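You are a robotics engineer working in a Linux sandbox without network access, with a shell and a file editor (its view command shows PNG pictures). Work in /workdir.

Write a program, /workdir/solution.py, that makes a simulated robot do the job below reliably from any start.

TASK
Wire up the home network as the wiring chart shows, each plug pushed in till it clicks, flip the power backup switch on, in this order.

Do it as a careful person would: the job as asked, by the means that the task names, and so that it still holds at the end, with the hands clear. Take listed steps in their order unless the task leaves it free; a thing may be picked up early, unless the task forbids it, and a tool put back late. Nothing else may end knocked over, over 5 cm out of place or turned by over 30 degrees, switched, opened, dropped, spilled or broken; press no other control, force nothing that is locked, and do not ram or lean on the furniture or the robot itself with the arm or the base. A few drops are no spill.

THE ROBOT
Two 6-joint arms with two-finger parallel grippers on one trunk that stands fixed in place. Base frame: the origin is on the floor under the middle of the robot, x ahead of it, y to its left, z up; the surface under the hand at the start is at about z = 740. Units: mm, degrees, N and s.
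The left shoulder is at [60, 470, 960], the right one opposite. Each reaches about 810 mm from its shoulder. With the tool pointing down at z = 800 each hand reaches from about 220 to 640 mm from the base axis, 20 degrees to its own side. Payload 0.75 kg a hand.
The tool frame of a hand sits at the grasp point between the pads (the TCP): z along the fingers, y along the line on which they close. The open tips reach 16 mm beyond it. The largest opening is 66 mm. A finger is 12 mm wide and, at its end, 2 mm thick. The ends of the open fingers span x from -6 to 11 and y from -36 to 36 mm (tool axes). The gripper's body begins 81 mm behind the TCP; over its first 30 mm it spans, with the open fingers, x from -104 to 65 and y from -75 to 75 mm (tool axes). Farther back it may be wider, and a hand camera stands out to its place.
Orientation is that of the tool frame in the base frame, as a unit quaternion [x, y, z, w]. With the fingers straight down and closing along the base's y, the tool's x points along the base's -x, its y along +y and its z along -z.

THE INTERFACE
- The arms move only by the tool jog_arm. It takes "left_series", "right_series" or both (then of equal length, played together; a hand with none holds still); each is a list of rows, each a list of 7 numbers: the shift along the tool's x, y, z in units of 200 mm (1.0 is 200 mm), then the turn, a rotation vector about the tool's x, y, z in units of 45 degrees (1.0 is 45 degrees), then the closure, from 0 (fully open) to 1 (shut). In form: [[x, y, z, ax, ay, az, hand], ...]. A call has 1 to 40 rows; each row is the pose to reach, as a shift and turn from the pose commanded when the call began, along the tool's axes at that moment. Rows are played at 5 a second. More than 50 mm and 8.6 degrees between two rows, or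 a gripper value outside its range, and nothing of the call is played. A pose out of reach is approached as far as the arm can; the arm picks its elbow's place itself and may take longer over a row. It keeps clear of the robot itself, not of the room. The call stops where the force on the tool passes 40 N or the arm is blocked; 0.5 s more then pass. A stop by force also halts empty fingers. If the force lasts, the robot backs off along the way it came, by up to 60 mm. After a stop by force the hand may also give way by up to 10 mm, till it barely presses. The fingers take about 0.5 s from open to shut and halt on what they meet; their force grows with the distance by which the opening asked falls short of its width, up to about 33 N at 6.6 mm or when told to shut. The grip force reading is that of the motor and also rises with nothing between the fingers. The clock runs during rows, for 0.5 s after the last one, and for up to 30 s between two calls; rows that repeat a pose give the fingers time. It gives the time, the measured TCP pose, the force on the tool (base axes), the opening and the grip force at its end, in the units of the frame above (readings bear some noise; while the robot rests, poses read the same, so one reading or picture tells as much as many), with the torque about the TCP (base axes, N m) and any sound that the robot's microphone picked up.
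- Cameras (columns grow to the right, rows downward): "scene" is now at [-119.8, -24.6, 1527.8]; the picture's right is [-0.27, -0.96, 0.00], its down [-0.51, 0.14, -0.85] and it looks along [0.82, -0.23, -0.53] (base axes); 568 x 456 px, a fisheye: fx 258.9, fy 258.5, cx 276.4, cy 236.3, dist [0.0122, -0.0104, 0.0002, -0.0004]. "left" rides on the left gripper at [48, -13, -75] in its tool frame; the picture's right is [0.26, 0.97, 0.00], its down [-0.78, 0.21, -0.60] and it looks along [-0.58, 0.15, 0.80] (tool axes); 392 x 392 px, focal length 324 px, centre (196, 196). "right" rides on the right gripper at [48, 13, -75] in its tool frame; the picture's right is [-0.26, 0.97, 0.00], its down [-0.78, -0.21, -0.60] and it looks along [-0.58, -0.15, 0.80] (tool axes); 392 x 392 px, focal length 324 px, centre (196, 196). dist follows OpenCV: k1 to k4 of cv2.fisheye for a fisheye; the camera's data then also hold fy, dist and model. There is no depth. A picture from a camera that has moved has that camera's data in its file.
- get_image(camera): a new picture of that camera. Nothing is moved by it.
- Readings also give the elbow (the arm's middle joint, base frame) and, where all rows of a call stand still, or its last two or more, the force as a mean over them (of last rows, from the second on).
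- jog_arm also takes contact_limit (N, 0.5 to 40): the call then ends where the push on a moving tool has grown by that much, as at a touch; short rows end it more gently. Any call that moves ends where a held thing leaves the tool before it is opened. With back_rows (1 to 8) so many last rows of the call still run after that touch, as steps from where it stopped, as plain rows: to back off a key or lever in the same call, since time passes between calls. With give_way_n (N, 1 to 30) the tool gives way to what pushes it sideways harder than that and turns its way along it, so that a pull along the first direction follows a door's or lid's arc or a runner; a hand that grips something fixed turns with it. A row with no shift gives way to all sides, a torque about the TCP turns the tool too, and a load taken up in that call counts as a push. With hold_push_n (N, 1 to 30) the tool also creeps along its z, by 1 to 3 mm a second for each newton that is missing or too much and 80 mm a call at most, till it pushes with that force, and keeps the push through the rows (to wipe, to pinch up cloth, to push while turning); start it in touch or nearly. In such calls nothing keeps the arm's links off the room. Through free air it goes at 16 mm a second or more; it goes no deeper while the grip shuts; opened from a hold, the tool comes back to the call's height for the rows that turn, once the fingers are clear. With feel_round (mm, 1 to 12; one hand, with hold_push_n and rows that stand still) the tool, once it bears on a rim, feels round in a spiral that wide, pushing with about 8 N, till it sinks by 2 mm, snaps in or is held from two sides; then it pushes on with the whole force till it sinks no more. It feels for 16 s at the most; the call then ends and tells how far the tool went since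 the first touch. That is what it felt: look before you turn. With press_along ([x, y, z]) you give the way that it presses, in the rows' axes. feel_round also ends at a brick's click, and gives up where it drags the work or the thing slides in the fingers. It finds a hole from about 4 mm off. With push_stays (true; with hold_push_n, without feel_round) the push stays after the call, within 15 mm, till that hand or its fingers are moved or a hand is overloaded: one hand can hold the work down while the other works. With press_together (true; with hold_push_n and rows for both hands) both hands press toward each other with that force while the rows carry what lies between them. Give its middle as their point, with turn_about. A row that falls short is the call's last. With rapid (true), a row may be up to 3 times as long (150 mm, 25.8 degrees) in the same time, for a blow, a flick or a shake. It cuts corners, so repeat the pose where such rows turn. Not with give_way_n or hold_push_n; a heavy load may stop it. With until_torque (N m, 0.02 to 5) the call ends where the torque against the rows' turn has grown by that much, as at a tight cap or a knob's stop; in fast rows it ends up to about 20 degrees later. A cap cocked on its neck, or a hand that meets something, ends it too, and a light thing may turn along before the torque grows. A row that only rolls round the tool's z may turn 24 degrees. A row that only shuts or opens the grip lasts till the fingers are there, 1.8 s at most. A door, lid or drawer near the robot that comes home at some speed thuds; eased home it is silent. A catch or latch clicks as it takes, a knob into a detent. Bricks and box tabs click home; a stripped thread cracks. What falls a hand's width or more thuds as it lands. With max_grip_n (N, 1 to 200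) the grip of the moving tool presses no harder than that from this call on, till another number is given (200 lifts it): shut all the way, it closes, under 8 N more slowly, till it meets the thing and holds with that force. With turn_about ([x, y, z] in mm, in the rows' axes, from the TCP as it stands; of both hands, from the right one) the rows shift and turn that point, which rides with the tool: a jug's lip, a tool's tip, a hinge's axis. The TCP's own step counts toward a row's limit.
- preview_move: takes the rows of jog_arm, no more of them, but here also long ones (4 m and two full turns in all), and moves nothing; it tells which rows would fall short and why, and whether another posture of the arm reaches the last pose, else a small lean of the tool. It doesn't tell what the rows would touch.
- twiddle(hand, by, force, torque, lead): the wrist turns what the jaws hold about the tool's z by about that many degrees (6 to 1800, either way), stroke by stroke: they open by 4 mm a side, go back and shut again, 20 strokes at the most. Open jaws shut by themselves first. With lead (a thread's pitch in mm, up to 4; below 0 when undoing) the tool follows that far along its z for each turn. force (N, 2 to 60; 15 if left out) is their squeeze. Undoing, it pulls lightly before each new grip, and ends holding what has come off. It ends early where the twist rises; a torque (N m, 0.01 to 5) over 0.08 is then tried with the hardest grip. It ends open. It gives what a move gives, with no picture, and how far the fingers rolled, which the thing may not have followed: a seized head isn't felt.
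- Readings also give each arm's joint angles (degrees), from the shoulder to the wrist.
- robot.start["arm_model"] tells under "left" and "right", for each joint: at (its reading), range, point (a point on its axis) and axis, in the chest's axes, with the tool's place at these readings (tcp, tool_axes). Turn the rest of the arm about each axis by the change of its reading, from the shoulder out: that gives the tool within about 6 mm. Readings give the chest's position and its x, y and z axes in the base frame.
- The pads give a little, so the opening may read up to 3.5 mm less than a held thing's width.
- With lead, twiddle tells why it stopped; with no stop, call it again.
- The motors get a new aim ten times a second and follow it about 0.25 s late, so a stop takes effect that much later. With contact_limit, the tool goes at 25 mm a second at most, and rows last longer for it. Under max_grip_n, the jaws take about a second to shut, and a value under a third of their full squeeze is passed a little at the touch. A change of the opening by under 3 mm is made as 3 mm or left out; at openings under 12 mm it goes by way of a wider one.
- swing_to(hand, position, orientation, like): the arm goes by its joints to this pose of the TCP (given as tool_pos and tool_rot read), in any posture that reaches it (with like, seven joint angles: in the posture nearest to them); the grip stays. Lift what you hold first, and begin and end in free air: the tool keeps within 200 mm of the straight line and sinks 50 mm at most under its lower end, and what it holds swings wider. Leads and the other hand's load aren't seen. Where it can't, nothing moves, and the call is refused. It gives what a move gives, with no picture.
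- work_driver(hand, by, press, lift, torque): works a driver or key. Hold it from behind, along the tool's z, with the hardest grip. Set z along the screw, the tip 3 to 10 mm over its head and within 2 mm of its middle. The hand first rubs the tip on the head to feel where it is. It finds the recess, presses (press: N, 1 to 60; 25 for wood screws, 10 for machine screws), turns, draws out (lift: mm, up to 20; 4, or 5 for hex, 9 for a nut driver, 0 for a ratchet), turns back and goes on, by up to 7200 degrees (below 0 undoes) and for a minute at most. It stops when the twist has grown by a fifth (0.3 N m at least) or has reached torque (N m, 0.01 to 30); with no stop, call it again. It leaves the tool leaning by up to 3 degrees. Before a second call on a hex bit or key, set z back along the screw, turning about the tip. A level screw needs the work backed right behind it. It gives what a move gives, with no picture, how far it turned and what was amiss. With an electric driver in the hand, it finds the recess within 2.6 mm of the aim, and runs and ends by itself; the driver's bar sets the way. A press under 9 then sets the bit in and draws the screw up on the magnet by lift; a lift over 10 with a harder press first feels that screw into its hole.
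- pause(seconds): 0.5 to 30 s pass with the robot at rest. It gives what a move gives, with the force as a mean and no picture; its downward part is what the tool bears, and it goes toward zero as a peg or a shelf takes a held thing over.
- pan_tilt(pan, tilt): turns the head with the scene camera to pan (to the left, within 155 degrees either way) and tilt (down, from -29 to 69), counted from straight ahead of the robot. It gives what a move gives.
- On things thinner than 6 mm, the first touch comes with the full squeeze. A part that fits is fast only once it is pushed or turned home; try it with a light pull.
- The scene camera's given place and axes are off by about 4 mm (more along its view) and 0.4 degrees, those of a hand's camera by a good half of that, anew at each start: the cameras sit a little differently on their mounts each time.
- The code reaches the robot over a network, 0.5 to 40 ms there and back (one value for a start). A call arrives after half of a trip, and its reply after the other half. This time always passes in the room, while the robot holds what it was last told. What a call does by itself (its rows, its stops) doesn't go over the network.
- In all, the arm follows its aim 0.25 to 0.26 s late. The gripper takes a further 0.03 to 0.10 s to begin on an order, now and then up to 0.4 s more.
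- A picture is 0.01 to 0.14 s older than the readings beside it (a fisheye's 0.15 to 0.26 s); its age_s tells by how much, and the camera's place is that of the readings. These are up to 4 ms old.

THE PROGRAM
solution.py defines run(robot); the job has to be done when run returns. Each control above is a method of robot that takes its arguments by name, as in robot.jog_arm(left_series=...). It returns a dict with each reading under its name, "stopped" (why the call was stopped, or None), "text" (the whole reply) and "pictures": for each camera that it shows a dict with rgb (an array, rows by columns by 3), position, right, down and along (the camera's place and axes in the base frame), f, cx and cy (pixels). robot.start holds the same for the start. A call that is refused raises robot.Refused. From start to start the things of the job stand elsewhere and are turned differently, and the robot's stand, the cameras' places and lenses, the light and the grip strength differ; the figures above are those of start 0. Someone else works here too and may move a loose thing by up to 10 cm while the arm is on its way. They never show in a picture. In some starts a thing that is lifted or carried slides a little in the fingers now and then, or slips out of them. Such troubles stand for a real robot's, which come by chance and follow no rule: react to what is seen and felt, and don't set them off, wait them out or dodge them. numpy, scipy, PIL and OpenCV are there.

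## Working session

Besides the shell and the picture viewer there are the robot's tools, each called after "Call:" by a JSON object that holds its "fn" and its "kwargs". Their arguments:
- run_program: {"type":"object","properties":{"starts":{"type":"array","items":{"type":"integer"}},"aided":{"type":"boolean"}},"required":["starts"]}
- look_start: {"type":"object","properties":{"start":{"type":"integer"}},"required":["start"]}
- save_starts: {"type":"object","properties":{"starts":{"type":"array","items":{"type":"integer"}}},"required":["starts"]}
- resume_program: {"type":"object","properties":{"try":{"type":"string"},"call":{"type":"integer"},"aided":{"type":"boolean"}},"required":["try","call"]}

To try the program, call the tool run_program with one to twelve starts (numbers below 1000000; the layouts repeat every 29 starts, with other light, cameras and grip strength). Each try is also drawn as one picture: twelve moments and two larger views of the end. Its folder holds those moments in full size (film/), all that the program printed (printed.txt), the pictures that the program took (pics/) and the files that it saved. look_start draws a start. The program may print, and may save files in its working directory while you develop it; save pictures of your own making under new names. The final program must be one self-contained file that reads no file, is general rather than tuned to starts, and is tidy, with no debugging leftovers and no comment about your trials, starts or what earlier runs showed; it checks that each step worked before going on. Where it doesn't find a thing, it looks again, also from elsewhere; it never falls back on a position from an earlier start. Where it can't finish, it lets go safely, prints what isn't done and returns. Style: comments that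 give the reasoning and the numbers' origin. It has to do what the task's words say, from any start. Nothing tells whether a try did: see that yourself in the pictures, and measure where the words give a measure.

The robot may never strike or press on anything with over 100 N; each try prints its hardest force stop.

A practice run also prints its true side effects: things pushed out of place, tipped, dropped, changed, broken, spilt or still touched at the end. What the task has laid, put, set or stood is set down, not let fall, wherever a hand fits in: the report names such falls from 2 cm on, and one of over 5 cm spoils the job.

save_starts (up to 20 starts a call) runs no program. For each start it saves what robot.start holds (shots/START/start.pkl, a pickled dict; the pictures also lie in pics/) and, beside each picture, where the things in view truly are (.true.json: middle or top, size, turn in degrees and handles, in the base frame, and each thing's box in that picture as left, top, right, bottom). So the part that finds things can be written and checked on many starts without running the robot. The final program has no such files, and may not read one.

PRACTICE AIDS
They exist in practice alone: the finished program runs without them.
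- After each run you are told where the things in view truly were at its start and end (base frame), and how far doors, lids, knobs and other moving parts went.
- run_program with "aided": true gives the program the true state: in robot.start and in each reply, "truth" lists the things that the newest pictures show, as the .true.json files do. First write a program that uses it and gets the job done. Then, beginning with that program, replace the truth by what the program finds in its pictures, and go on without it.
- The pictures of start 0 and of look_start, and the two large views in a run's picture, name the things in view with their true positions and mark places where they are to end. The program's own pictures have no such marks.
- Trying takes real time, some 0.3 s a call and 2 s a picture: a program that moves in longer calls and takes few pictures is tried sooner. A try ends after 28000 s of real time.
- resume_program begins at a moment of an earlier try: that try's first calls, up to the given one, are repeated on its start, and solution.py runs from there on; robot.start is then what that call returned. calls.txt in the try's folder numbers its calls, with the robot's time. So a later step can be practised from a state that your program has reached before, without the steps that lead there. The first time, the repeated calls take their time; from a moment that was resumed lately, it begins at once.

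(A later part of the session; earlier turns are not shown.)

```bash
cd /workdir; cp -r src src_040; sed -n '75,$p' src/p0_head.py; cat src/p1_row.py
```

```text
TROUBLES = (Setback, ValueError, IndexError, cv2.error)


# ------------------------------------------------------------------------------------------------
# Poses and pictures
# ------------------------------------------------------------------------------------------------
FOCAL, PIXELS = 324.2, 392      # the hand cameras
CENTRE = (PIXELS - 1) / 2


def pose(place=(0, 0, 0), axes=np.eye(3)):
    T = np.eye(4)
    T[:3, :3], T[:3, 3] = axes, place
    return T


def turn(x=0.0, y=0.0, z=0.0):
    """The rotation with this rotation vector."""
    return cv2.Rodrigues(np.radians([x, y, z], dtype=float))[0]


def rotation_vector(axes):
    return Rotation.from_matrix(axes).as_rotvec(degrees=True)


def inverse(T):
    return pose(-T[:3, :3].T @ T[:3, 3], T[:3, :3].T)


def apply(T, points):
    return np.asarray(points, float) @ T[:3, :3].T + T[:3, 3]


def difference(A, B):
    """The shift and the turn that take pose B to pose A, in the axes that both are given in."""
    return np.r_[A[:3, 3] - B[:3, 3], rotation_vector(A[:3, :3] @ B[:3, :3].T)]


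def moved(T, step):
    """Pose T shifted by step[:3] and turned about its own origin by step[3:]."""
    return pose(T[:3, 3] + step[:3], turn(*step[3:]) @ T[:3, :3])


def tool_pose(place, yaw=0.0, pitch=0.0):
    """Fingers down and closing along y, then pitched to point forward, then turned about z."""
    return pose(place, turn(z=yaw) @ turn(y=-pitch) @ np.diag([-1.0, 1.0, -1.0]))


def direction_of(way):
    """The direction of a vector, seen from above."""
    return np.degrees(np.arctan2(way[1], way[0]))


def heading(T):
    """The direction in which a plug points."""
    return direction_of(T[:3, 0])


def toward(yaw):
    return np.stack([np.cos(np.radians(yaw)), np.sin(np.radians(yaw))], -1)


def wrapped(angle):
    return (angle + 180) % 360 - 180


def project(camera, points):
    """Pixels of points in a hand camera whose axes are right, down and along."""
    q = (np.asarray(points, float) - camera[:3, 3]) @ camera[:3, :3]
    return FOCAL * q[..., :2] / np.maximum(q[..., 2:], 1.0) + CENTRE


def rays(camera, pixels):
    flat = (np.asarray(pixels, float) - CENTRE) / FOCAL
    return np.concatenate([flat, np.ones_like(flat[..., :1])], -1) @ camera[:3, :3].T


def sample(image, pixels, outside=0.0):
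    """Values of an image at a 2-D array of fractional pixels."""
    return cv2.remap(image, np.asarray(pixels, np.float32), None, cv2.INTER_LINEAR,
                     borderMode=cv2.BORDER_CONSTANT, borderValue=(outside,) * 4)


def grey(rgb):
    return cv2.cvtColor(rgb, cv2.COLOR_RGB2GRAY).astype(np.float32) / 255


def fill(mask, pixels, value=1):
    cv2.fillPoly(mask, [np.round(np.clip(pixels, -4000, 4000) * 4).astype(np.int32)], value,
                 shift=2)


def robust_fit(residuals, start, prior, sigma, scales):
    """Gauss-Newton on residuals(x) with outliers damped and x held near the prior.

    There is one round for each of the scales: residuals well over it count as outliers.
    """
    x = np.array(start, float)
    stiffness = np.diag(1 / np.square(sigma))
    for scale in scales:
        error = residuals(x)
        slope = np.column_stack([(residuals(x + d) - error) / .01 for d in .01 * np.eye(len(x))])
        weighted = slope.T / (scale ** 2 + error ** 2)
        x -= np.linalg.solve(weighted @ slope + stiffness,
                             weighted @ error + stiffness @ (x - prior))
    return x


# ------------------------------------------------------------------------------------------------
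# A drawing of the row, to be laid over pictures
# ------------------------------------------------------------------------------------------------
# The bold sans-serif of the labels as pen strokes on a cap height of 100: advance, left and right
# end of the ink, strokes.  A point marked ~ is the control point of a curve.
GLYPHS = {
    'A': (105, 3, 102, '13,-3 52,108|53,108 92,-3|26,33 79,33'),
    'B': (105, 10, 99, '20,0 20,100|20,92 56,92 ~82,92 82,72 ~82,52 56,52 20,52'
                       '|58,52 ~88,52 88,30 ~88,8 58,8 20,8'),
    'C': (105, 6, 101, '89,72 ~82,93 56,93 ~17,93 17,50 ~17,7 56,7 ~81,7 91,30'),
    'D': (105, 10, 99, '20,0 20,100|20,92 48,92 ~88,92 88,50 ~88,8 50,8 20,8'),
    'E': (97, 10, 90, '20,0 20,100|20,92 90,92|20,51 78,51|20,8 90,8'),
    'I': (40, 10, 31, '20,0 20,100'),
    'K': (105, 10, 104, '20,0 20,100|26,42 90,104|50,58 94,-4'),
    'L': (89, 10, 84, '20,0 20,100|20,8 90,8'),
    'M': (121, 10, 111, '19,0 19,100|27,100 60,0 94,100|102,100 102,0'),
    'N': (105, 10, 95, '19,0 19,100|24,100 82,0|86,0 86,100'),
    'O': (113, 6, 107, '56,93 ~17,93 17,50 ~17,7 56,7 ~96,7 96,50 ~96,93 56,93'),
    'P': (97, 10, 92, '20,0 20,100|20,92 53,92 ~81,92 81,68 ~81,43 54,43 20,43'),
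    'R': (105, 10, 102, '20,0 20,100|20,92 58,92 ~85,92 85,69 ~85,46 58,46 20,46|62,46 92,-3'),
    'S': (97, 4, 91, '78,77 ~74,93 49,93 ~19,93 19,73 ~19,58 49,52 ~81,46 81,28 ~81,7 48,7 '
                     '~20,7 15,24'),
    'T': (89, 2, 87, '44,0 44,100|0,92 90,92'),
    'U': (105, 9, 96, '19,100 19,40 ~19,7 52,7 ~86,7 86,40 86,100'),
    'V': (97, 1, 96, '11,103 48,-3 86,103'),
    'W': (137, 0, 137, '10,103 38,-3 68,103 99,-3 127,103'),
    '1': (81, 9, 77, '44,0 44,100|42,95 14,77|5,7 80,7'),
    '2': (81, 5, 75, '16,76 ~19,93 41,93 ~64,93 64,72 ~64,60 42,43 ~20,27 14,7 80,7'),
    '9': (81, 5, 75, '65,62 ~60,41 38,41 ~15,41 15,67 ~15,93 39,93 ~65,93 65,51 ~65,7 39,7 '
                     '~22,7 18,19'),
    ' ': (40, 0, 0, ''),
}
TEXELS = 4                      # per mm; a little finer than the closest picture resolves
Face = namedtuple('Face', 'corner across down texture')


def lettering(word):
    """The ink of a word as a 0/1 image, cut to its extent."""
    letters = []
    for letter in word:
        advance, left, right, strokes = GLYPHS[letter]
        ink = np.zeros((130, advance), np.uint8)
        for stroke in filter(None, strokes.split('|')):
            line, control = [], None
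            for token in stroke.split():
                point = np.array(token.lstrip('~').split(','), float)
                if token[0] == '~':
                    control = point
                elif control is None:
                    line.append(point)
                else:
                    t = np.linspace(0, 1, 9)[1:, None]
                    line.extend((1 - t) ** 2 * line[-1] + 2 * t * (1 - t) * control + t * t * point)
                    control = None
            # Stretching by 1.3 makes the level strokes thinner than the upright ones, as in print.
            line = np.array(line) * [1, -1.3] + [-.5, 129.5]
            cv2.polylines(ink, [np.round(line * 8).astype(np.int32)], False, 1, 20, shift=3)
        ink[:, :left] = ink[:, right:] = 0
        letters.append(ink)
    ink = np.hstack(letters)
    used = np.flatnonzero(ink.any(0))
    return ink[:, used[0]:used[-1] + 1].astype(np.float32)


def paint(texture, ink, y, up, width, height, shade):
    """Prints ink with its middle y left of the texture's middle and `up` from its lower edge."""
    size = (round(2 * width * TEXELS), round(2 * height * TEXELS))
    ink = np.pad(cv2.resize(ink, size, interpolation=cv2.INTER_AREA), 4)
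    ink = cv2.GaussianBlur(ink, (0, 0), .8)
    scale = np.array([width, height]) * TEXELS / size
    middle = np.array([texture.shape[1] / 2 - y * TEXELS, texture.shape[0] - up * TEXELS]) - .5
    place = np.c_[np.diag(scale), middle - scale * (np.array(ink.shape[::-1]) - 1) / 2]
    texture += (shade - texture) * cv2.warpAffine(ink, place, texture.shape[::-1])


def row_boxes():
    """The board and the devices, each as a list of textured faces."""
    def plain(shade, rows=1, columns=1):
        return np.full((round(rows * TEXELS), round(columns * TEXELS)), shade, np.float32)

    def box(corner, width, depth, height, front, top, side):
        corner = np.array(corner, float)
        deep, across, down = np.diag([depth, -width, -height]).astype(float)
        return [Face(corner, across, down, front), Face(corner + deep, across, -deep, top),
                Face(corner + deep, -deep, down, side), Face(corner + across, deep, down, side)]

    disc = (np.hypot(*np.mgrid[-99.5:100, -99.5:100]) < 100).astype(np.float32)
    boxes = [box((4.7, 338, BOARD), 776, 110, BOARD, plain(.25), plain(.3), plain(.25))]
    for name, d in DEVICES.items():
        # Light comes from above, so fronts are darker than tops, and sides darker still.
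        front, top = plain(.75 * d.grey, d.height, d.width), plain(1.05 * d.grey, d.depth, d.width)
        for word, behind, height, width in d.top:
            paint(top, lettering(word), 0, behind, width, height, d.ink)
        up = SOCKET_Z - BOARD
        for word, y, kind, height, width in d.front:
            paint(front, lettering(word), y, up + 16.3, width, height, .75 * d.ink)
            shape = disc if kind in ('dc', 'jack') else np.ones((8, 8), np.float32)
            paint(front, shape, y, up, *np.add(HOLES[kind], 1.5), .45)      # the light rim
            paint(front, shape, y, up, *HOLES[kind], .12)
        if name == 'desk speaker':
            paint(front, disc, 0, up + 49.6, 50, 50, .08)                   # cone and dust cap
            paint(front, disc, 0, up + 49.6, 15, 15, .2)
        boxes.append(box((0, d.y + d.width / 2, BOARD + d.height), d.width, d.depth, d.height,
                         front, top, plain(.6 * d.grey)))
    return boxes


ROW = row_boxes()


def draw_row(camera):
    """The row as a hand camera would see it: grey picture and depth (0 beside the row)."""
    size = 2 * PIXELS           # drawn at twice the size against jagged edges
    lens = np.array([[2 * FOCAL, 0, (size - 1) / 2], [0, 2 * FOCAL, (size - 1) / 2], [0, 0, 1]])
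    eye, axes = camera[:3, 3], camera[:3, :3]
    picture = np.full((size, size), .5, np.float32)
    number = np.zeros((size, size), np.uint8)
    planes = [np.zeros(3)]
    far_first = sorted(ROW[1:], key=lambda b: -abs((b[0].corner + b[0].across / 2 - eye)[1]))
    for corner, across, down, texture in sum(ROW[:1] + far_first, []):
        normal = np.cross(down, across)
        if normal @ (eye - corner) <= 0:
            continue
        quad = (corner + np.array([0 * down, across, across + down, down]) - eye) @ axes
        ahead = []              # the outline, cut off 10 mm in front of the lens
        for a, b in zip(quad, np.roll(quad, -1, 0)):
            if a[2] > 10:
                ahead.append(a)
            if (a[2] > 10) != (b[2] > 10):
                ahead.append(a + (b - a) * (10 - a[2]) / (b[2] - a[2]))
        if len(ahead) < 3:
            continue
        outline = np.array(ahead) @ lens.T
        outline = outline[:, :2] / outline[:, 2:]
        x0, y0 = np.clip(outline.min(0).astype(int), 0, size)
        x1, y1 = np.clip(outline.max(0).astype(int) + 2, 0, size)
        if x1 <= x0 or y1 <= y0:
            continue
        u, v = across / texture.shape[1], down / texture.shape[0]
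        warp = (np.array([[1, 0, -x0], [0, 1, -y0], [0, 0, 1]]) @ lens @ axes.T
                @ np.c_[u, v, corner - eye + (u + v) / 2])
        shown = cv2.warpPerspective(np.ones(texture.shape, np.uint8), warp, (x1 - x0, y1 - y0),
                                    flags=cv2.INTER_NEAREST) > 0
        if quad[:, 2].min() <= 10:      # what lies behind the lens would come out mirrored
            inside = np.zeros(shown.shape, np.uint8)
            cv2.fillConvexPoly(inside, np.round(outline - [x0, y0]).astype(np.int32), 1)
            shown &= cv2.dilate(inside, None) > 0
        np.copyto(picture[y0:y1, x0:x1], where=shown, src=cv2.warpPerspective(
            texture, warp, (x1 - x0, y1 - y0), borderMode=cv2.BORDER_REPLICATE))
        number[y0:y1, x0:x1][shown] = len(planes)
        planes.append(normal @ axes / (normal @ (corner - eye)))
    nearness = (np.array(planes, np.float32)[number[::2, ::2]] * PIXEL_RAYS).sum(-1)
    return (cv2.resize(picture, (PIXELS, PIXELS), interpolation=cv2.INTER_AREA),
            np.where(nearness > 0, 1 / np.maximum(nearness, 1e-6), 0))


PIXEL_RAYS = rays(pose(), np.stack(np.mgrid[:PIXELS, :PIXELS][::-1], -1)).astype(np.float32)


# ------------------------------------------------------------------------------------------------
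# Where a camera is, judged by the row
# ------------------------------------------------------------------------------------------------
Patch = namedtuple('Patch', 'point pixel scores grain')
Fix = namedtuple('Fix', 'camera information count')


def compare_patches(picture, usable, camera, reach, half):
    """Correlates small patches of the drawing with the picture, up to `reach` pixels around."""
    drawing, depth = draw_row(camera)
    drawing = cv2.GaussianBlur(drawing, (0, 0), 1.0)
    picture = np.pad(cv2.GaussianBlur(picture, (0, 0), .7), reach, mode='edge')
    gx, gy = cv2.Sobel(drawing, -1, 1, 0) / 8, cv2.Sobel(drawing, -1, 0, 1) / 8
    window = (2 * half + 1,) * 2
    xx, xy, yy = (cv2.blur(g, window) for g in (gx * gx, gx * gy, gy * gy))
    good = cv2.erode((usable & (depth > 0)).astype(np.uint8), np.ones(window), borderValue=0) > 0
    good &= xx + yy > 1e-4      # a plain patch matches anywhere
    patches = []
    for y, x in np.argwhere(good[::half, ::half]) * half:
        scores = cv2.matchTemplate(
            picture[y - half:y + half + 2 * reach + 1, x - half:x + half + 2 * reach + 1],
            drawing[y - half:y + half + 1, x - half:x + half + 1], cv2.TM_CCOEFF_NORMED)
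        grain = np.array([[xx[y, x], xy[y, x]], [xy[y, x], yy[y, x]]]) / (xx[y, x] + yy[y, x])
        patches.append(Patch(apply(camera, PIXEL_RAYS[y, x] * depth[y, x]), np.array([x, y]),
                             scores, grain))
    return patches


def best_matches(patches, around, radius, least):
    """Points of the row, their pixels and 2 x 2 weights (an edge tells nothing along itself)."""
    found = []
    for point, pixel, scores, grain in patches:
        reach = len(scores) // 2
        dy, dx = np.ogrid[-reach:reach + 1, -reach:reach + 1]
        off = ((dx - around[0]) ** 2 + (dy - around[1]) ** 2) / radius ** 2
        j, i = np.unravel_index(np.argmax(np.where(off <= 1, scores - .05 * off, -1)), scores.shape)
        if scores[j, i] < least or not (0 < i < 2 * reach and 0 < j < 2 * reach):
            continue
        s = scores[j - 1:j + 2, i - 1:i + 2].astype(float)      # a paraboloid gives the fraction
        mixed = (s[2, 2] + s[0, 0] - s[0, 2] - s[2, 0]) / 4
        bend = np.array([[s[1, 2] + s[1, 0] - 2 * s[1, 1], mixed],
                         [mixed, s[2, 1] + s[0, 1] - 2 * s[1, 1]]])
        fraction = np.linalg.solve(2e-3 * np.eye(2) - bend,
                                   np.array([s[1, 2] - s[1, 0], s[2, 1] - s[0, 1]]) / 2)
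        if np.abs(fraction).max() < 1.5:
            strength, directions = np.linalg.eigh(grain)
            weight = (directions * np.sqrt(np.clip(strength - .08, 0, None))).T
            found.append((point, pixel + [i - reach, j - reach] + fraction,
                          weight * min(1, np.sqrt(.05 / (1.001 - scores[j, i])))))
    return [np.array(column) for column in zip(*found)]


def fit_camera(matches, camera, expected, doubt, scatter):
    """The camera pose that fits the matches, held to the expected one within doubt (mm, deg)."""
    points, pixels, weights = matches
    stiffness = np.diag(1 / np.repeat(doubt, 3) ** 2.0)
    for k in range(10):
        arm = points - camera[:3, 3]
        q = arm @ camera[:3, :3]
        error = np.einsum('nij,nj->ni', weights, project(camera, points) - pixels)
        miss = np.linalg.norm(error, axis=1)
        # Patches overlap by half, so each bit of the picture is counted four times.
        trust = 1 / np.hypot(1, miss / (scatter * max(1, 8 * .6 ** k))) / scatter / 2
        lens = np.concatenate([np.eye(2) * np.ones((len(q), 1, 1)),
                               -(q[:, :2] / q[:, 2:])[:, :, None]], 2) * FOCAL / q[:, 2:, None]
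        by_point = weights @ lens @ camera[:3, :3].T
        slope = np.concatenate([-by_point, np.radians(np.cross(by_point, arm[:, None]))], 2)
        slope = (slope * trust[:, None, None]).reshape(-1, 6)
        information = slope.T @ slope
        pull = slope.T @ (error * trust[:, None]).ravel() + stiffness @ difference(camera, expected)
        camera = moved(camera, -np.linalg.solve(information + stiffness, pull))
    return Fix(camera, information, int((miss < 2 * scatter).sum()))


def locate_camera(rgb, usable, expected, doubt, reach):
    """A Fix of the camera in the row frame, or None where too little of the row is matched."""
    picture = grey(rgb)
    patches = compare_patches(picture, usable, expected, reach, 14 if reach > 20 else 9)
    if len(patches) < 4:
        return None
    # A wrong pose mostly shifts the whole picture, so the patches vote on one common shift.
    votes = sum(cv2.dilate(np.clip(p.scores - .4, 0, None) ** 2, np.ones((7, 7)))
                * (.05 + np.linalg.eigvalsh(p.grain)[0]) for p in patches)
    shift = np.array(cv2.minMaxLoc(cv2.GaussianBlur(np.float32(votes), (0, 0), 3))[3]) - reach
    matches = best_matches(patches, shift, min(12, reach), .6)
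    fix = Fix(expected, None, 0)
    for scatter, reach in [(1.5, 8), (.6, 4), (.3, 0)][0 if reach > 20 else 1:]:
        if not matches or len(matches[0]) < 4:
            return None
        fix = fit_camera(matches, fix.camera, expected, doubt, scatter)
        if reach:
            patches = compare_patches(picture, usable, fix.camera, reach, 8)
            matches = best_matches(patches, (0, 0), reach, .75)
    return fix if fix.count >= max(4, .2 * len(patches)) else None


def find_row(shot):
    """The row's pose in the base frame from a scene picture, and how well it matches (0 to 1).

    The fisheye picture is turned into that of a hand camera aimed at the table; the drawing is
    slid over it, moved to where it fits best, and drawn again from there.
    """
    eye = np.array(shot['position'])
    row = pose((550, 0, TABLE_Z))       # the search begins straight ahead at arm's length
    along = (row[:3, 3] - eye) / np.linalg.norm(row[:3, 3] - eye)
    right = np.cross(along, [0, 0, 1]) / np.linalg.norm(along[:2])
    camera = pose(eye, np.c_[right, np.cross(along, right), along])
    q = PIXEL_RAYS @ camera[:3, :3].T @ np.c_[shot['right'], shot['down'], shot['along']]
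    off_axis = np.hypot(q[..., 0], q[..., 1]) + 1e-9
    angle = np.arctan2(off_axis, q[..., 2])
    angle *= 1 + sum(k * angle ** (2 * n + 2) for n, k in enumerate(shot['dist']))
    picture = sample(grey(shot['rgb']), q[..., :2] * (angle / off_axis)[..., None]
                     * [shot['f'], shot['fy']] + [shot['cx'] - .5, shot['cy'] - .5], .5)
    picture = np.pad(picture, 60, mode='edge')
    for yaw_step in (6, 3, 1.5, .7):
        tries = []
        for yaw in np.arange(-2, 3) * yaw_step:
            trial = row @ pose(axes=turn(z=yaw))
            drawing, depth = draw_row(inverse(trial) @ camera)
            x, y, w, h = cv2.boundingRect((depth > 0).astype(np.uint8))
            x, y = max(x - 4, 0), max(y - 4, 0)
            drawing = cv2.GaussianBlur(drawing, (0, 0), 1.0)[y:y + h + 8, x:x + w + 8]
            scores = cv2.matchTemplate(picture, drawing, cv2.TM_CCOEFF_NORMED)
            _, score, _, at = cv2.minMaxLoc(scores)
            middle = apply(trial, (30, -45, 60))
            ray = rays(camera, project(camera, middle) + at - [x + 60, y + 60])
            tries.append((score, pose(eye + ray * (middle - eye)[2] / ray[2] - middle) @ trial))
        score, row = max(tries, key=lambda t: t[0])
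    return row, score
```

```bash
cd /workdir; sed -n 1,294p src/p2_arm.py; sed -n '352,$p' src/p2_arm.py
```

```text
# ------------------------------------------------------------------------------------------------
# The arms
# ------------------------------------------------------------------------------------------------
FULL_OPENING = 66.0
TIP_Z, TIP_BACK = 16.3, 7.5     # the fingertips' end and its rear corner, in tool axes
# A finger's outline as its camera sees it (tool x, distance outward from the pad, tool z), fitted
# to pictures at several openings: up the outer edge, the tip's three corners, up the inner edge.
FINGER = np.array([[11.9, 11.6, -5.5], [TIP_BACK, 2.1, TIP_Z], [TIP_BACK, 0, TIP_Z],
                   [-2.0, 0, TIP_Z - .2], [-19.0, 4.7, -30.5]])
# How far each joint trails its command through friction, from fits of command against reading.
# At the shoulder that is 8 mm of tool height, so every reversal has to take up this slack first.
SLACK = np.array([.13, 1.0, .22, .15, .2, .1])
STIFFNESS = np.array([4.3, 4.5, 5.0, .9, 2.7, .5])   # N m per degree, from pressing on the table
WRIST_REACH = 585               # shoulder to wrist; the arm is straight, and limp, at 606
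NEAREST = 200                   # from 175 on, the hand meets the arm's own foot
# The robot keeps its gripper clear of its trunk.  By preview_move, these points of the gripper's
# body have to stay ahead of x = 186 in the base frame; the joints' slack adds 5 mm to that.
TRUNK_X = 191
GRIPPER = [(x, y, z) for x, y in ((45, 0), (0, 75), (0, -75), (-104, 0)) for z in (-81, -111)]


def finger_outline(opening, side):
    return FINGER * [1, side, 1] + [0, side * opening / 2, 0]


class Arm:
    """One arm.  Its poses are true ones, in the row frame, as far as they have been learned."""

    def __init__(self, robot, hand, row):
        self.robot, self.hand = robot, hand
        self.side = 1 if hand == 'left' else -1
        model = robot.start['arm_model'][hand]
        self.moving = [0, 1, 3, 4, 5, 6]        # the third of the seven joints is fixed
        chest = np.array(robot.start['chest position'])
        self.zero = np.array(model['at'])[self.moving]
        self.limits = np.array(model['range'])[self.moving]
        self.points = np.array(model['point'])[self.moving] + chest
        axes = np.array(model['axis'])[self.moving]
        self.axes = axes / np.linalg.norm(axes, axis=1)[:, None]
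        self.zero_pose = pose(np.array(model['tcp']) + chest,
                              Rotation.from_matrix(np.transpose(model['tool_axes'])).as_matrix())
        # The camera in the tool frame, from the robot's description.
        s = self.side
        lens = [[.255 * s, .967, 0], [-.7756, .204 * s, -.5975], [-.5775, .153 * s, .802]]
        self.drawn_mount = pose((48, -13 * s, -75),
                                Rotation.from_matrix(np.transpose(lens)).as_matrix())
        self.finger_mount = self.drawn_mount
        self.mount_known = False
        self.row = row
        self.fixes = []
        self.adopt(np.zeros(15))
        self.lag = np.zeros(6)
        self.closure = 0.0
        self.heard = ''                         # the sounds since someone last emptied this
        self.read(robot.start)

    # ---- kinematics

    def chain(self, angles):
        """Tool poses, joint axes and points on them in the base frame, for rows of joint angles."""
        turns = np.radians(np.atleast_2d(angles) - self.zero)
        R, t = np.tile(np.eye(3), (len(turns), 1, 1)), np.zeros((len(turns), 3))
        axes, points = [], []
        for axis, point, angle in zip(self.axes, self.points, turns.T[:, :, None, None]):
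            axes.append(R @ axis)
            points.append(R @ point + t)
            K = np.cross(np.eye(3), axis)
            R = R @ (np.eye(3) + np.sin(angle) * K + (1 - np.cos(angle)) * K @ K)
            t = points[-1] - R @ point
        T = np.tile(np.eye(4), (len(turns), 1, 1))
        T[:, :3, :3], T[:, :3, 3] = R, t
        return T @ self.zero_pose, np.stack(axes, 1), np.stack(points, 1)

    def joints_for(self, target, angles, free=6):
        """The joint angles nearest to the given ones that put the tool at a base-frame pose.

        If only the first three joints are free, they put it at that pose's place.
        """
        lever = np.repeat([1, 3.5], 3)          # a degree counts as its arc at the 200 mm hand
        for _ in range(25):
            (T,), (axes,), (points,) = self.chain(angles)
            error = (difference(target, T) * lever)[:free]
            if np.abs(error).max() < .02:
                break
            slope = np.c_[np.radians(np.cross(axes, T[:3, 3] - points)), axes] * lever
            slope = slope[:free, :free]
            step = np.linalg.solve(slope @ slope.T + .002 * np.eye(free), slope @ error)
            angles = angles + np.pad(step, (0, 6 - free)) / max(1, np.abs(step).max() / 20)
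        return angles

    def readings_for(self, target, angles, free=6):
        target = inverse(self.frame) @ target
        return self.joints_for(target, angles + self.offsets, free) - self.offsets

    def stretch(self, target):
        """The distance from shoulder to wrist with the tool at the target."""
        return np.linalg.norm(apply(target, (0, 0, -200)) - apply(self.frame, self.points[1]))

    def bearing(self, target):
        """The direction from the shoulder to the wrist, seen from above."""
        return direction_of(apply(target, (0, 0, -200)) - apply(self.frame, self.points[1]))

    def yaw(self, target):
        """The hand's heading, counted the way round that the wrist can turn to it."""
        return self.bearing(target) + wrapped(heading(target) + 180 - self.bearing(target))

    def posture(self, target):
        """The joint angles for a pose, of the wrist's two postures the one that is bent forward."""
        inward = -self.side * self.bearing(target)
        guess = np.array([inward, 0, 80, 0, 95, inward + self.side * self.yaw(target)])
        angles = self.readings_for(target, guess)
        if angles[4] + self.offsets[4] < 0:
            angles[3:] = angles[3] + 180, -angles[4] - 2 * self.offsets[4], angles[5] + 180
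        return wrapped(angles)

    def within_limits(self, angles):
        return np.all((angles > self.limits[:, 0] + 4) & (angles < self.limits[:, 1] - 4))

    def reaches(self, target, stretch=WRIST_REACH):
        if not NEAREST < self.stretch(target) < stretch:
            return False
        angles = self.posture(target)
        # The hand's bend from the forearm.  To pitch up beyond the straight wrist, the forearm has
        # to roll round that singular posture, and it needs some degrees to the side for that.
        roll = np.radians(angles[3])
        down, aside = (angles[4] + self.offsets[4]) * np.array([np.cos(roll), abs(np.sin(roll))])
        return ((down > 6 or aside > max(6, -down)) and self.within_limits(angles)
                and apply(self.chain(angles)[0][0], GRIPPER)[:, 0].min() > TRUNK_X)

    def path(self, target, step):
        """Joint angles along the straight line to the target, at most `step` mm apart.

        Where the wrist would straighten or meet a stop on the way, its joints turn evenly instead.
        """
        start = self.tool
        way = difference(target, start)
        count = int(max(np.linalg.norm(way[:3]) / step, np.linalg.norm(way[3:]) / 4.5)) + 1
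        poses = [moved(start, way * share) for share in np.arange(1, count + 1) / count]
        path = [self.angles]
        for T in poses:
            path.append(self.readings_for(T, path[-1]))
        if all(angles[4] + self.offsets[4] > 4 and self.within_limits(angles)
               for angles in path[1:]):
            return path
        guesses = np.linspace(self.angles, self.posture(target), count + 1)[1:]
        return path[:1] + [self.readings_for(T, guess, 3) for T, guess in zip(poses, guesses)]

    def read(self, reply):
        # The pose is given more finely than the joint angles, so these are worked out from it.
        self.angles = self.joints_for(
            pose(reply[self.hand + '_tool_pos'],
                 Rotation.from_quat(reply[self.hand + '_tool_rot']).as_matrix()),
            np.array(reply[self.hand + '_joint angles'])[self.moving])
        self.opening = reply[self.hand + '_grip_width']
        self.support = reply[self.hand + '_force'][2]

    @property
    def tool(self):
        return self.frame @ self.chain(self.angles + self.offsets)[0][0]

    @property
    def camera(self):
        return self.tool @ self.mount

    # ---- learning where the hand truly is

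    def adopt(self, errors):
        """Takes on six joint offsets, the base's shift and turn, and the camera's turn."""
        self.errors, self.offsets = errors, errors[:6]
        shoulder = pose(self.points[1])
        self.frame = moved(inverse(self.row) @ shoulder, errors[6:12]) @ inverse(shoulder)
        self.mount = pose(axes=turn(*errors[12:])) @ self.finger_mount

    def learn(self, fix):
        """Fits the arm's errors to all camera fixes so far."""
        # Single fixes scatter by 0.4 mm and 0.1 degrees more than their patches account for.
        spread = (np.linalg.inv(fix.information + 1e-4 * np.eye(6))
                  + np.diag(np.repeat([.4, .1], 3) ** 2))
        self.fixes.append((self.angles, fix.camera, np.linalg.cholesky(np.linalg.inv(spread)).T))
        angles, seen, weights = (np.array(column) for column in zip(*self.fixes))

        def residuals(errors):
            self.adopt(errors)
            T = self.frame @ self.chain(angles + self.offsets)[0] @ self.mount
            miss = np.c_[T[:, :3, 3] - seen[:, :3, 3],
                         rotation_vector(T[:, :3, :3] @ seen[:, :3, :3].transpose(0, 2, 1))]
            return np.einsum('nij,nj->ni', weights, miss).ravel()

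        # Expected sizes: the wrist's joints are off the most; the scene camera gave the row's place
        # within about 10 mm and a degree; the table's height is known.
        sigma = [1, 1, 1, 3, 3, 3, 12, 12, 3, .7, .7, 1.2, .3, .3, .3]
        scales = (200, 50, 12, 3, 2) if len(self.fixes) < 12 else (4, 2)
        self.adopt(robust_fit(residuals, self.errors, np.zeros(15), sigma, scales))

    def measure_mount(self, pictures):
        """Finds the camera's place on the hand from the fingers in (picture, opening) pairs."""
        along = np.linspace(.08, .92, 16)[:, None]

        def edges(opening, mount):
            """Pixels on the fingers' two long edges and the tip's, with normals pointing out."""
            pixels, normals = [], []
            for side in (-1, 1):
                corners = finger_outline(opening, side)
                for k, shares in ((0, along), (2, along[4:12:2]), (3, along)):
                    line = project(mount, corners[k] + shares * (corners[k + 1] - corners[k]))
                    way = (line[-1] - line[0]) / np.linalg.norm(line[-1] - line[0])
                    pixels.append(line)
                    normals.append(np.tile([-way[1] * side, way[0] * side], (len(line), 1)))
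            return np.vstack(pixels), np.vstack(normals)

        shift = np.zeros(6)
        for reach in (28, 14, 7, 3):            # pixels; a mount 5 mm off shifts the tips by 18
            marks = []
            for rgb, opening in pictures:
                pixels, normals = edges(opening, moved(self.drawn_mount, shift))
                steps = np.arange(-reach - 2, reach + 2.1, .5)
                profile = sample(cv2.GaussianBlur(grey(rgb), (0, 0), .6),
                                 pixels[:, None] + steps[:, None] * normals[:, None], np.nan)
                rise = np.nan_to_num(profile[:, 4:] - profile[:, :-4])
                contrast = np.nan_to_num(rise / (profile[:, :-4] + .1))
                near = np.abs(np.arange(rise.shape[1]) - contrast.argmax(1)[:, None]) <= 3
                weight = np.clip(rise, 0, None) * near + 1e-9
                marks.append((pixels + normals * (weight @ steps[2:-2] / weight.sum(1))[:, None],
                              normals, contrast.max(1) > .5))

            def residuals(x):
                return np.concatenate([
                    ((edges(opening, moved(self.drawn_mount, x))[0] - at) * normals).sum(1)[clear]
                    for (_, opening), (at, normals, clear) in zip(pictures, marks)])

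            shift = robust_fit(residuals, shift, np.zeros(6), [1, 1, 1, .08, .08, .08],
                               (reach / 2, reach / 4, reach / 8))
        self.finger_mount = moved(self.drawn_mount, shift)
        self.mount_known = True
        self.adopt(self.errors)

    def unhidden(self, margin=3):
        """The pixels that the fingers don't cover."""
        covered = np.zeros((PIXELS, PIXELS), np.uint8)
        for side in (-1, 1):
            p = project(self.mount, finger_outline(self.opening, side))
            outer, inner = (b + 900 * (a - b) / np.linalg.norm(a - b)
                            for a, b in ((p[0], p[1]), (p[4], p[3])))
            fill(covered, np.vstack([outer, p[1:4], inner, outer + inner - p[2]]))
        margin = margin if self.mount_known else 20
        return cv2.dilate(covered, np.ones((2 * margin + 1,) * 2)) == 0

    def picture(self):
        return self.call('get_image', camera=self.hand)['pictures'][self.hand]['rgb']

    def orient(self, rgb, usable):
        """Learns from the row in a picture just taken.  Returns the Fix, or None."""
        practised = len(self.fixes) >= 5
        # Before anything is learned the camera may be off by 6 degrees and 15 mm: 50 pixels.
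        doubt, reach = ((1.0, .3), 9) if practised else ((8, 4), 55)
        fix = locate_camera(rgb, usable, self.camera, doubt, reach)
        if fix is not None and fix.count >= (6 if practised else 25):
            self.learn(fix)
        return fix

    # ---- moving

    def call(self, control, **arguments):
        try:
            reply = getattr(self.robot, control)(**arguments)
        except self.robot.Refused as refusal:
            raise Setback(f'the robot refused a call: {refusal}') from refusal
        self.heard += str(reply.get('heard') or '')
        return reply

    def jog(self, rows, **options):
        """Plays rows; tells whether the call ran to its end."""
        reply = self.call('jog_arm', **{self.hand + '_series': rows}, **options)
        self.read(reply)
        if reply['stopped']:                    # a stop sets the command to the reading
            self.lag = np.zeros(6)
        return not reply['stopped']

    def command(self, angles):
        """Plays rows of commanded joint angles; the command so far is the reading plus the lag."""
        rows = np.vstack([self.angles + self.lag, angles])
        while True:     # a row may be 50 mm and 8.6 degrees long, and turn a joint by 30 degrees
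            T = self.chain(rows)[0]
            steps = np.array([difference(after, before) for before, after in zip(T, T[1:])])
            long = np.flatnonzero((np.linalg.norm(steps.reshape(-1, 2, 3), axis=2) > (45, 8)).any(1)
                                  | (np.abs(np.diff(rows, axis=0)).max(1) > 15))
            if not len(long):
                break
            rows = np.insert(rows, long + 1, (rows[long] + rows[long + 1]) / 2, axis=0)
        return all(self.jog([[*step[:3, 3] / 200, *rotation_vector(step[:3, :3]) / 45, self.closure]
                             for step in inverse(T[first]) @ T[first + 1:first + 41]])
                   for first in range(0, len(T) - 1, 40))

            self.lag = commanded - self.angles  # an arm that waits creeps up to its command
```

```bash
cd /workdir; sed -n '1,/^def fit_plug/p' src/p3_plugs.py; sed -n '60,$p' src/p4_plan.py
```

```text
# ------------------------------------------------------------------------------------------------
# Seeing plugs and leads
# ------------------------------------------------------------------------------------------------
# A plug is a rounded box with a metal nose in front and a tapered sleeve behind.  Its frame sits in
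# the middle of the box, with x toward the nose.  Sizes come from silhouettes in close pictures.
Shape = namedtuple('Shape', 'width height rounding nose')
SHAPES = {'net': Shape(14, 13, 1.5, 13), 'usb': Shape(16, 10.4, 1.5, 9),
          'dc': Shape(11.4, 11.4, 2.7, 10), 'jack': Shape(10, 10, 2.6, 14)}
BODY, SLEEVE, CABLE = 28.0, 10.0, 4.5
# Each colour relative to the wood, in the plane of log(red / green) and log(blue / green): the
# sector that it falls in (degrees) and how far out it lies.  Shade moves a pixel little in there.
TINTS = {'yellow': (-120, -68, .75), 'orange': (-68, 25, .58), 'purple': (35, 98, .93),
         'blue': (98, 160, 1.15), 'green': (160, 240, .92)}
GREY = np.float32([-.17, .34])  # where black plastic and bare metal lie in that plane
PLAN = np.stack(np.mgrid[-342:10, -455:465], -1)        # the table before the row, mm by mm
ALONG = np.arange(-22, 27, 2)   # stations along a plug at which its surroundings are noted

# A loose plug: the free room to its left and right, and whether a cable lies over it, by station.
Sighting = namedtuple('Sighting', 'colour pose room covered view')


def shape_of(colour):
    return SHAPES[CHART[colour][0]]


def same_plug(one, other):
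    """Whether two Sightings are of one colour and less than a plug's length apart."""
    return one.colour == other.colour and np.linalg.norm((one.pose - other.pose)[:2, 3]) < 25


def ramp(value, low, high):
    return np.clip((value - low) / (high - low), 0, 1)


def lattice(xs, ys, zs):
    return np.stack(np.meshgrid(xs, ys, zs, indexing='ij'), -1).reshape(-1, 3).astype(float)


def plan_at(height):
    return np.dstack([PLAN, np.full(PLAN.shape[:2], height)])


@cache
def solids(colour):
    """Point clouds whose convex hulls are a plug's body, sleeve and nose."""
    shape = shape_of(colour)
    ball = lattice(*[[-1, -.45, -.01, .01, .45, 1]] * 3)
    ball = ball[np.abs(ball).max(1) == 1]
    core = np.array([BODY, shape.width, shape.height]) / 2 - shape.rounding
    body = np.sign(ball) * core + shape.rounding * ball / np.linalg.norm(ball, axis=1)[:, None]
    around = np.linspace(0, 2 * np.pi, 24, endpoint=False)
    sleeve = [np.c_[x + 0 * around, radius * np.cos(around), radius * np.sin(around)]
              for x, radius in ((-BODY / 2, 4.2), (-BODY / 2 - SLEEVE, 2.8))]
    y, z = np.divide(HOLES[CHART[colour][0]], 2)
    return body, np.vstack(sleeve), lattice([BODY / 2, BODY / 2 + shape.nose], [-y, y], [-z, z])


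def silhouette(camera, colour, plug, margin):
    """The pixels that a plug covers, and those within a margin of them."""
    mask = np.zeros((PIXELS, PIXELS), np.uint8)
    for part in solids(colour):
        points = apply(plug, part)
        if apply(inverse(camera), points)[:, 2].min() > 10:
            fill(mask, cv2.convexHull(project(camera, points).astype(np.float32))[:, 0])
    return cv2.dilate(mask, np.ones((2 * margin + 1,) * 2)) > 0


def overlap(plug, other):
    """Whether a plug's middle line runs through another's body, so that both can't be true."""
    line = apply(inverse(other) @ plug, lattice(np.arange(-14, 15, 2), [0], [0]))
    return np.linalg.norm(line / [17, 7, 99], axis=1).min() <= 1


def outside_by(pixels, cloud):
    """How far pixels lie outside the convex hull of a cloud of pixels (inside: below zero)."""
    hull = cloud[cv2.convexHull(cloud.astype(np.float32), returnPoints=False)[:, 0]]
    edge = np.roll(hull, -1, 0) - hull
    normal = edge[:, ::-1] * [1, -1] / (np.linalg.norm(edge, axis=1)[:, None] + 1e-9)
    return (pixels @ normal.T - (cloud @ normal.T).max(0)).max(1)


class View:
    """A hand picture with its camera's pose, sorted into the leads' colours.

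    Only the known pixels count: those not hidden by the fingers or by plugs in their sockets.
    """

    def __init__(self, rgb, camera, known, raised):
        self.camera, self.known, self.raised = camera, known, raised
        way = PIXEL_RAYS @ camera[:3, :3].T
        spot = camera[:3, 3] + way * (camera[2, 3] / np.maximum(-way[..., 2:], 1e-3))
        # The wood reaches from the table's near edge to the board and to the next bench.
        self.table = known & (spot[..., 0] > -342) & (spot[..., 0] < 2) & (spot[..., 1] > -455)
        smooth = cv2.GaussianBlur(rgb.astype(np.float32), (0, 0), .7) + 8     # 8 tames dark noise
        wood = np.median(smooth[self.table if self.table.sum() > 2000 else known], 0)
        light = np.log(smooth / wood)
        tint = light[..., ::2] - light[..., 1:2]
        hue = (np.degrees(np.arctan2(tint[..., 1], tint[..., 0])) + 120) % 360 - 120
        depth = np.hypot(tint[..., 0], tint[..., 1])
        self.share = {colour: ramp(depth / full, .1, .9) * ramp(hue, low - 6, low + 6)
                      * ramp(hue, high + 6, high - 6)
                      for colour, (low, high, full) in TINTS.items()}
        coloured = np.max(list(self.share.values()), 0)
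        # Black plastic may be glossy and shaded wood dark, so black is told by its lack of the
        # wood's warmth.  The wood's own is found by closing over anything narrower than 24 mm.
        warmth = np.exp(light[..., ::2] - GREY) @ np.float32([1, -1])
        size = int(np.clip(24 * FOCAL / camera[2, 3], 15, 91)) | 1
        around = cv2.morphologyEx(cv2.blur(warmth * (known & (coloured < .3)), (3, 3)),
                                  cv2.MORPH_CLOSE, np.ones((size, size)))
        self.share['black'] = (ramp(warmth / np.maximum(around, .05), .85, -.05)
                               * ramp(cv2.dilate(coloured, None), .8, .55)
                               * ramp(light[..., 1], .05, -.2))     # metal is brighter than wood
        # From near, the shade beside a cable is half black; from afar, so is a black cable.
        black = np.interp(camera[2, 3], (180, 280), (.75, .45))
        self.lead = {colour: share > (black if colour == 'black' else .5)
                     for colour, share in self.share.items()}

    def foreign(self, colour, margin=2):
        """Pixels of other leads, which may lie over a plug of this colour."""
        others = np.max([self.share[name] for name in TINTS if name != colour], 0)
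        return cv2.dilate((others > .6).astype(np.uint8), np.ones((2 * margin + 1,) * 2)) > 0

    def usable(self, colour):
        """The pixels that tell where a plug is; only a raised one is seen against the devices."""
        return (self.known if self.raised else self.table) & ~self.foreign(colour)

    def at(self, image, points):
        """An image of this view, read where a 2-D array of points in the row frame appears."""
        return sample(image.astype(np.float32), project(self.camera, points))

    def shows(self, plug):
        """Whether a plug lying there would be in full view, and from steep enough above."""
        way = plug[:3, 3] - self.camera[:3, 3]
        extent = apply(plug, lattice(np.arange(-28, 23, 4), [-9, 0, 9], [0]))
        return self.at(self.known, extent[None]).mean() > .9 and np.hypot(*way[:2]) < -1.7 * way[2]

    def scale(self, plug):
        """Pixels per mm at a plug."""
        return FOCAL / np.linalg.norm(plug[:3, 3] - self.camera[:3, 3])

    def outside(self, pixels, plug, *parts):
        return np.min([outside_by(pixels, project(self.camera, apply(plug, part)))
                       for part in parts], 0)

    def near_body(self, pixels, colour, plug, margin):
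        """The pixels around a plug's body; the far end of the sleeve, where the cable goes on,
        is left out."""
        body, _, nose = solids(colour)
        scale = self.scale(plug)
        pixels = pixels[np.abs(pixels - project(self.camera, plug[:3, 3])).max(1) < 32 * scale]
        near = self.outside(pixels, plug, np.vstack([body, (-BODY / 2 - 4, 0, 0)])) < margin * scale
        if colour == 'black':           # the metal nose may look black as well
            near &= self.outside(pixels, plug, nose + [3, 0, 0]) > .5 * scale
        return pixels[near]

    def outline(self, colour):
        """The places between pixels at which a colour ends, other than behind something."""
        share, known = self.share[colour], self.usable(colour)
        edges = []
        for s, k, order in ((share, known, 1), (share.T, known.T, -1)):
            row, column = np.nonzero(((s[:, 1:] > .5) != (s[:, :-1] > .5)) & k[:, 1:] & k[:, :-1])
            a, b = s[row, column], s[row, column + 1]
            edges.append(np.c_[column + (.5 - a) / (b - a), row][:, ::order])
        return np.vstack(edges)

    def agreement(self, colour, plug):
        """How well a plug in this pose agrees with the picture, from 0 to 1."""
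        pixels = np.argwhere(self.usable(colour)[::2, ::2])[:, ::-1] * 2
        pixels = self.near_body(pixels, colour, plug, 3)
        model = self.outside(pixels, plug, *solids(colour)[:2]) < 0
        seen = self.share[colour][pixels[:, 1], pixels[:, 0]] > .5
        # At least 160 square mm of it have to show; a pixel here stands for four.
        return (model & seen).sum() / max((model | seen).sum(), 40 * self.scale(plug) ** 2)

    def loose_plugs(self, colour):
        """The plugs of a colour that lie on the table."""
        shape = shape_of(colour)
        signs = (2 * ramp(self.share[colour], .35, .6) - 1) * self.usable(colour)
        plan = self.at(signs, plan_at(shape.height / 2))
        # Only a plug is 7 mm wide; there its pattern is tried in all directions: the colour on
        # the body and behind it, none of it beside the body and ahead of it.
        spots = np.argwhere(cv2.blur(plan, (7, 7))[::2, ::2] > .7)[:2000] * 2
        if not len(spots):
            return []
        w = shape.width / 2
        zones = [(np.arange(-12, 13, 2), np.linspace(1.5 - w, w - 1.5, 4), .4),
                 (np.arange(-32, -15, 2), [-1, 1], .15), (np.arange(20, 33, 2), [-3, 0, 3], -.25),
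                 (np.arange(-22, 12, 4), [-w - 4, w + 4], -.2)]
        pattern = np.vstack([lattice(xs, ys, [weight / len(xs) / len(ys)])
                             for xs, ys, weight in zones])
        yaws = np.arange(-180, 180, 10)
        scores = np.array([sample(plan, (spots[:, None] + pattern[:, :2] @ turn(z=yaw)[:2, :2].T)
                                  [..., ::-1]) @ pattern[:, 2] for yaw in yaws])
        fits, found = [], []
        while scores.max() > .5 and len(fits) < 12:
            k, n = np.unravel_index(scores.argmax(), scores.shape)
            guess = pose((*PLAN[tuple(spots[n])], 0), turn(z=yaws[k]))
            plug, agreement = fit_lying(colour, [self], guess, lean=2)
            fits.append((agreement + scores[k, n] / 2, agreement, plug))
            scores[np.ix_(np.cos(np.radians(yaws - yaws[k])) > 0,
                          np.linalg.norm(spots - spots[n], axis=1) < 12)] = 0
        for _, agreement, plug in sorted(fits, key=lambda fit: -fit[0]):
            if agreement > .7 and not any(overlap(plug, other) for other in found):
                found.append(plug)
        return [self.sighting(colour, plug) for plug in found if self.shows(plug)]

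    def sighting(self, colour, plug):
        shape = shape_of(colour)
        others = (np.any(list(self.lead.values()), 0) & self.table
                  & ~silhouette(self.camera, colour, plug, 2))
        flat = pose((*plug[:2, 3], 0), turn(z=heading(plug)))
        away = np.arange(15)
        room = []
        for side in (1, -1):
            flank = apply(flat, lattice(ALONG, side * (shape.width / 2 + away), [CABLE / 2]))
            taken = self.at(others, flank.reshape(len(ALONG), -1, 3)) > .5
            taken = taken[:, 1:] & taken[:, :-1]        # anything thinner is a rim of shadow
            room.append(np.where(taken.any(1), taken.argmax(1), away[-1]))
        top = lattice(np.minimum(ALONG, BODY / 2 + shape.nose - 2), [-3, 0, 3], [shape.height + 1])
        # Sleeve and nose are thin, so a cable that passes under them shows right beside them.
        top[np.abs(top[:, 0]) > BODY / 2] *= (1, 0, .65)
        top = apply(flat, top).reshape(len(ALONG), -1, 3)
        covered = self.at(self.foreign(colour, 0), top).max(1) > .5
        if colour != 'black':           # near the nose, black can't be told from its metal
            covered |= (self.at(self.lead['black'], top).max(1) > .5) & (ALONG < BODY / 2 - 3)
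        return Sighting(colour, plug, np.array(room), covered, self)


def fit_plug(colour, views, place, prior, sigma, reach=3.0):
                       np.outer([-1, 1], opening / 2 + np.array([0, 2.1 + 40 * t])).ravel(),
                       [TIP_Z - (TIP_Z + 81) * t]) for t in np.linspace(0, 1, 14)]
    body = lattice(np.linspace(-104, 68, 9), np.linspace(-75, 75, 9), [-78, -111])
    return np.vstack(fingers + [body])


def obstacles(sockets):
    """Boxes (low and high corner) that the hand keeps out of, given the sockets that hold plugs."""
    boxes = [[(0, d.y - d.width / 2, 0), (d.depth, d.y + d.width / 2, BOARD + d.height + 3)]
             for d in DEVICES.values()]
    boxes += [[(4, -438, 0), (115, 338, BOARD)],
              [(85, -90, 0), (115, 90, 135)],           # the router's aerials
              [(135, -999, 0), (999, 999, 400)],        # the chart behind the row
              [(-400, 465, 0), (135, 999, 65)]]         # other people's things to the left
    boxes += [[(-BODY - SLEEVE, SOCKET_Y[s] - 8, SOCKET_Z - 7), (0, SOCKET_Y[s] + 8, SOCKET_Z + 7)]
              for s in sockets]
    return np.array(boxes, float)


def collides(tool, opening, boxes, margin=2.0):
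    points = apply(tool, hand_points(opening))[:, None]
    return bool(((points > boxes[:, 0] - margin) & (points < boxes[:, 1] + margin)).all(-1).any())


def finger_places(sighting):
    """Where the fingers may come down: cost, place along the plug, height, room left and right."""
    places, covered = [], sighting.covered
    # With cables over both of its ends, a plug can't slip out either way.
    pinned = covered[ALONG < -8].any() and covered[ALONG > 8].any()
    for along in (0, -3, 3, -6, 6, -9):
        under = (ALONG >= along - 10) & (ALONG <= along + 7)    # a finger's length at cable height
        room = sighting.room[:, under].min(1)
        cost = abs(along) / 20 + 6 * (covered[under].any() or pinned) + covered.any()
        if room.min() >= 4:     # enough for the tip, whose slanted back then pushes a cable away
            places.append((cost + max(0, 9 - room.min()) / 4, along, 1.2, np.clip(room - 2, 2, 8)))
        places.append((cost + 3 - room.min() / 10, along, CABLE + .7, np.array([5, 5])))
    return places


def tool_at(sighting, pitch, along, low, room):
    """The tool's pose and opening for taking a plug, with the fingertips `low` over the table."""
    shape, roll = shape_of(sighting.colour), roll_of(sighting.pose)
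    # The fingers right a plug that is rolled by 20 degrees but jam on its corners from 30 on, so
    # the hand leans by the rest; at 40 degrees the gripper's body comes down to the cables.
    lean = np.sign(roll) * np.clip(abs(roll) - 18, 0, 40)
    rest = np.radians(abs(roll - lean))
    room = np.minimum(room, max(4, 8 - abs(lean) / 2))
    width = shape.width * np.cos(rest) + (shape.height - 2 * shape.rounding) * np.sin(rest)
    opening = width + room.sum()
    frame = sighting.pose @ pose(axes=turn(x=lean - roll)) @ pose((0, (room[0] - room[1]) / 2, 0))
    tool = frame @ hold(sighting.colour, pitch, along)
    lift = max(0, low - lowest_tip(tool, opening))
    return pose(frame[:3, 2] / frame[2, 2] * lift) @ tool, opening


# ------------------------------------------------------------------------------------------------
# Planning to drag a lead
# ------------------------------------------------------------------------------------------------
# A loose lead lies as a U.  Pinched at its bend and dragged, it follows like a trailer.  A Drag
# holds the bend's places, how far the U has turned at each, and how far it is pushed together.
Drag = namedtuple('Drag', 'places turns squeeze')
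EDGE = -330                     # the bend stays on the table, whose near edge is at -348


def on_plan(image, places, outside=0.0):
    """A map of the table, read at an array of places."""
    cells = np.atleast_2d(places) - PLAN[0, 0]
    return sample(image.astype(np.float32), cells[None, :, ::-1], outside)[0]


def distance_to(mask):
    return cv2.distanceTransform(np.uint8(mask < .5), cv2.DIST_L2, 3)


def widened(mask, by):
    return distance_to(mask) <= by


def circle(place, radius):
    """A map of the table that marks all within a radius of a place."""
    return np.linalg.norm(PLAN - place, axis=-1) < radius


def under_loop(colour):
    """The part of the table that a lead hangs over when both its ends are plugged in."""
    left, right = (SOCKET_Y[socket] for socket in CHART[colour][1:])
    # Finished loops reach 165 to 195 mm out from the row, and bulge to a width of 90 mm at least.
    size = (190, max(45, (left - right) / 2))
    inside = ((np.abs(PLAN - [0, (left + right) / 2]) / size) ** 2.5).sum(-1) < 1
    # Near the row the cables are high, where the fingers are 30 mm wider than at their tips.
    return inside | (PLAN[..., 0] > -100) & (PLAN[..., 1] < left + 35) & (PLAN[..., 1] > right - 35)


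def cable_behind(trace, plug):
    """Places 5 mm apart along the first 150 mm of a plug's cable, and its direction at each.

    Where another lead hides the cable, it is taken to run straight on.
    """
    places, yaws = [apply(plug, (-BODY / 2 - SLEEVE, 0, 0))[:2]], [heading(plug) + 180]
    bends = np.arange(-30, 31, 5)
    for _ in range(30):
        ways = toward(yaws[-1] + bends)
        probes = places[-1] + ways[:, None] * np.arange(3, 19, 2)[:, None]
        seen = on_plan(trace, probes.reshape(-1, 2)).reshape(len(bends), -1).mean(1)
        best = np.argmax(seen - np.abs(bends) / 150)
        places.append(places[-1] + 5 * ways[best])
        yaws.append(yaws[-1] + .7 * bends[best])
    count = 1 + np.flatnonzero(np.r_[True, on_plan(trace, places)[1:] > .5])[-1]
    return np.array(places[:count]), np.array(yaws[:count])


def drags(bend, front):
    """Ways to drag a U by its bend: back along its length, and then to either side."""
    length = np.linalg.norm(front - bend)
    ahead = (front - bend) / length
    for x, aside in lattice(EDGE + np.array([0, 25, 50, 80]), np.arange(-330, 331, 30), [0])[:, :2]:
        corner = bend - ahead * max(0, bend[0] - x) / max(.7, ahead[0])
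        places = np.vstack([np.linspace(bend, corner, 8)[:-1],
                            np.linspace(corner, (x, corner[1] + aside), 25)])
        turns, squeeze, trailing = [], 0, front
        for place in places:
            way = trailing - place
            squeeze = max(squeeze, length - np.linalg.norm(way))
            trailing = place + way * min(1, length / np.linalg.norm(way))
            turns.append(np.degrees(np.arctan2(way @ [-ahead[1], ahead[0]], way @ ahead)))
        yield Drag(places, np.array(turns), squeeze)


def dragged(points, drag, k=-1):
    """Where points of the U are at a step of the drag."""
    return drag.places[k] + (points - drag.places[0]) @ turn(z=drag.turns[k])[:2, :2].T


def pinch(place, yaw, pitch, lean):
    """The tool with its fingertips on the table at a place, leaning toward the row by `lean`."""
    tool = pose(axes=turn(y=lean)) @ tool_pose((0, 0, 0), yaw, pitch)
    lowest = min(apply(tool, FINGER[2:4]), key=lambda corner: corner[2])
    return pose((*place, 0) - lowest) @ tool
```

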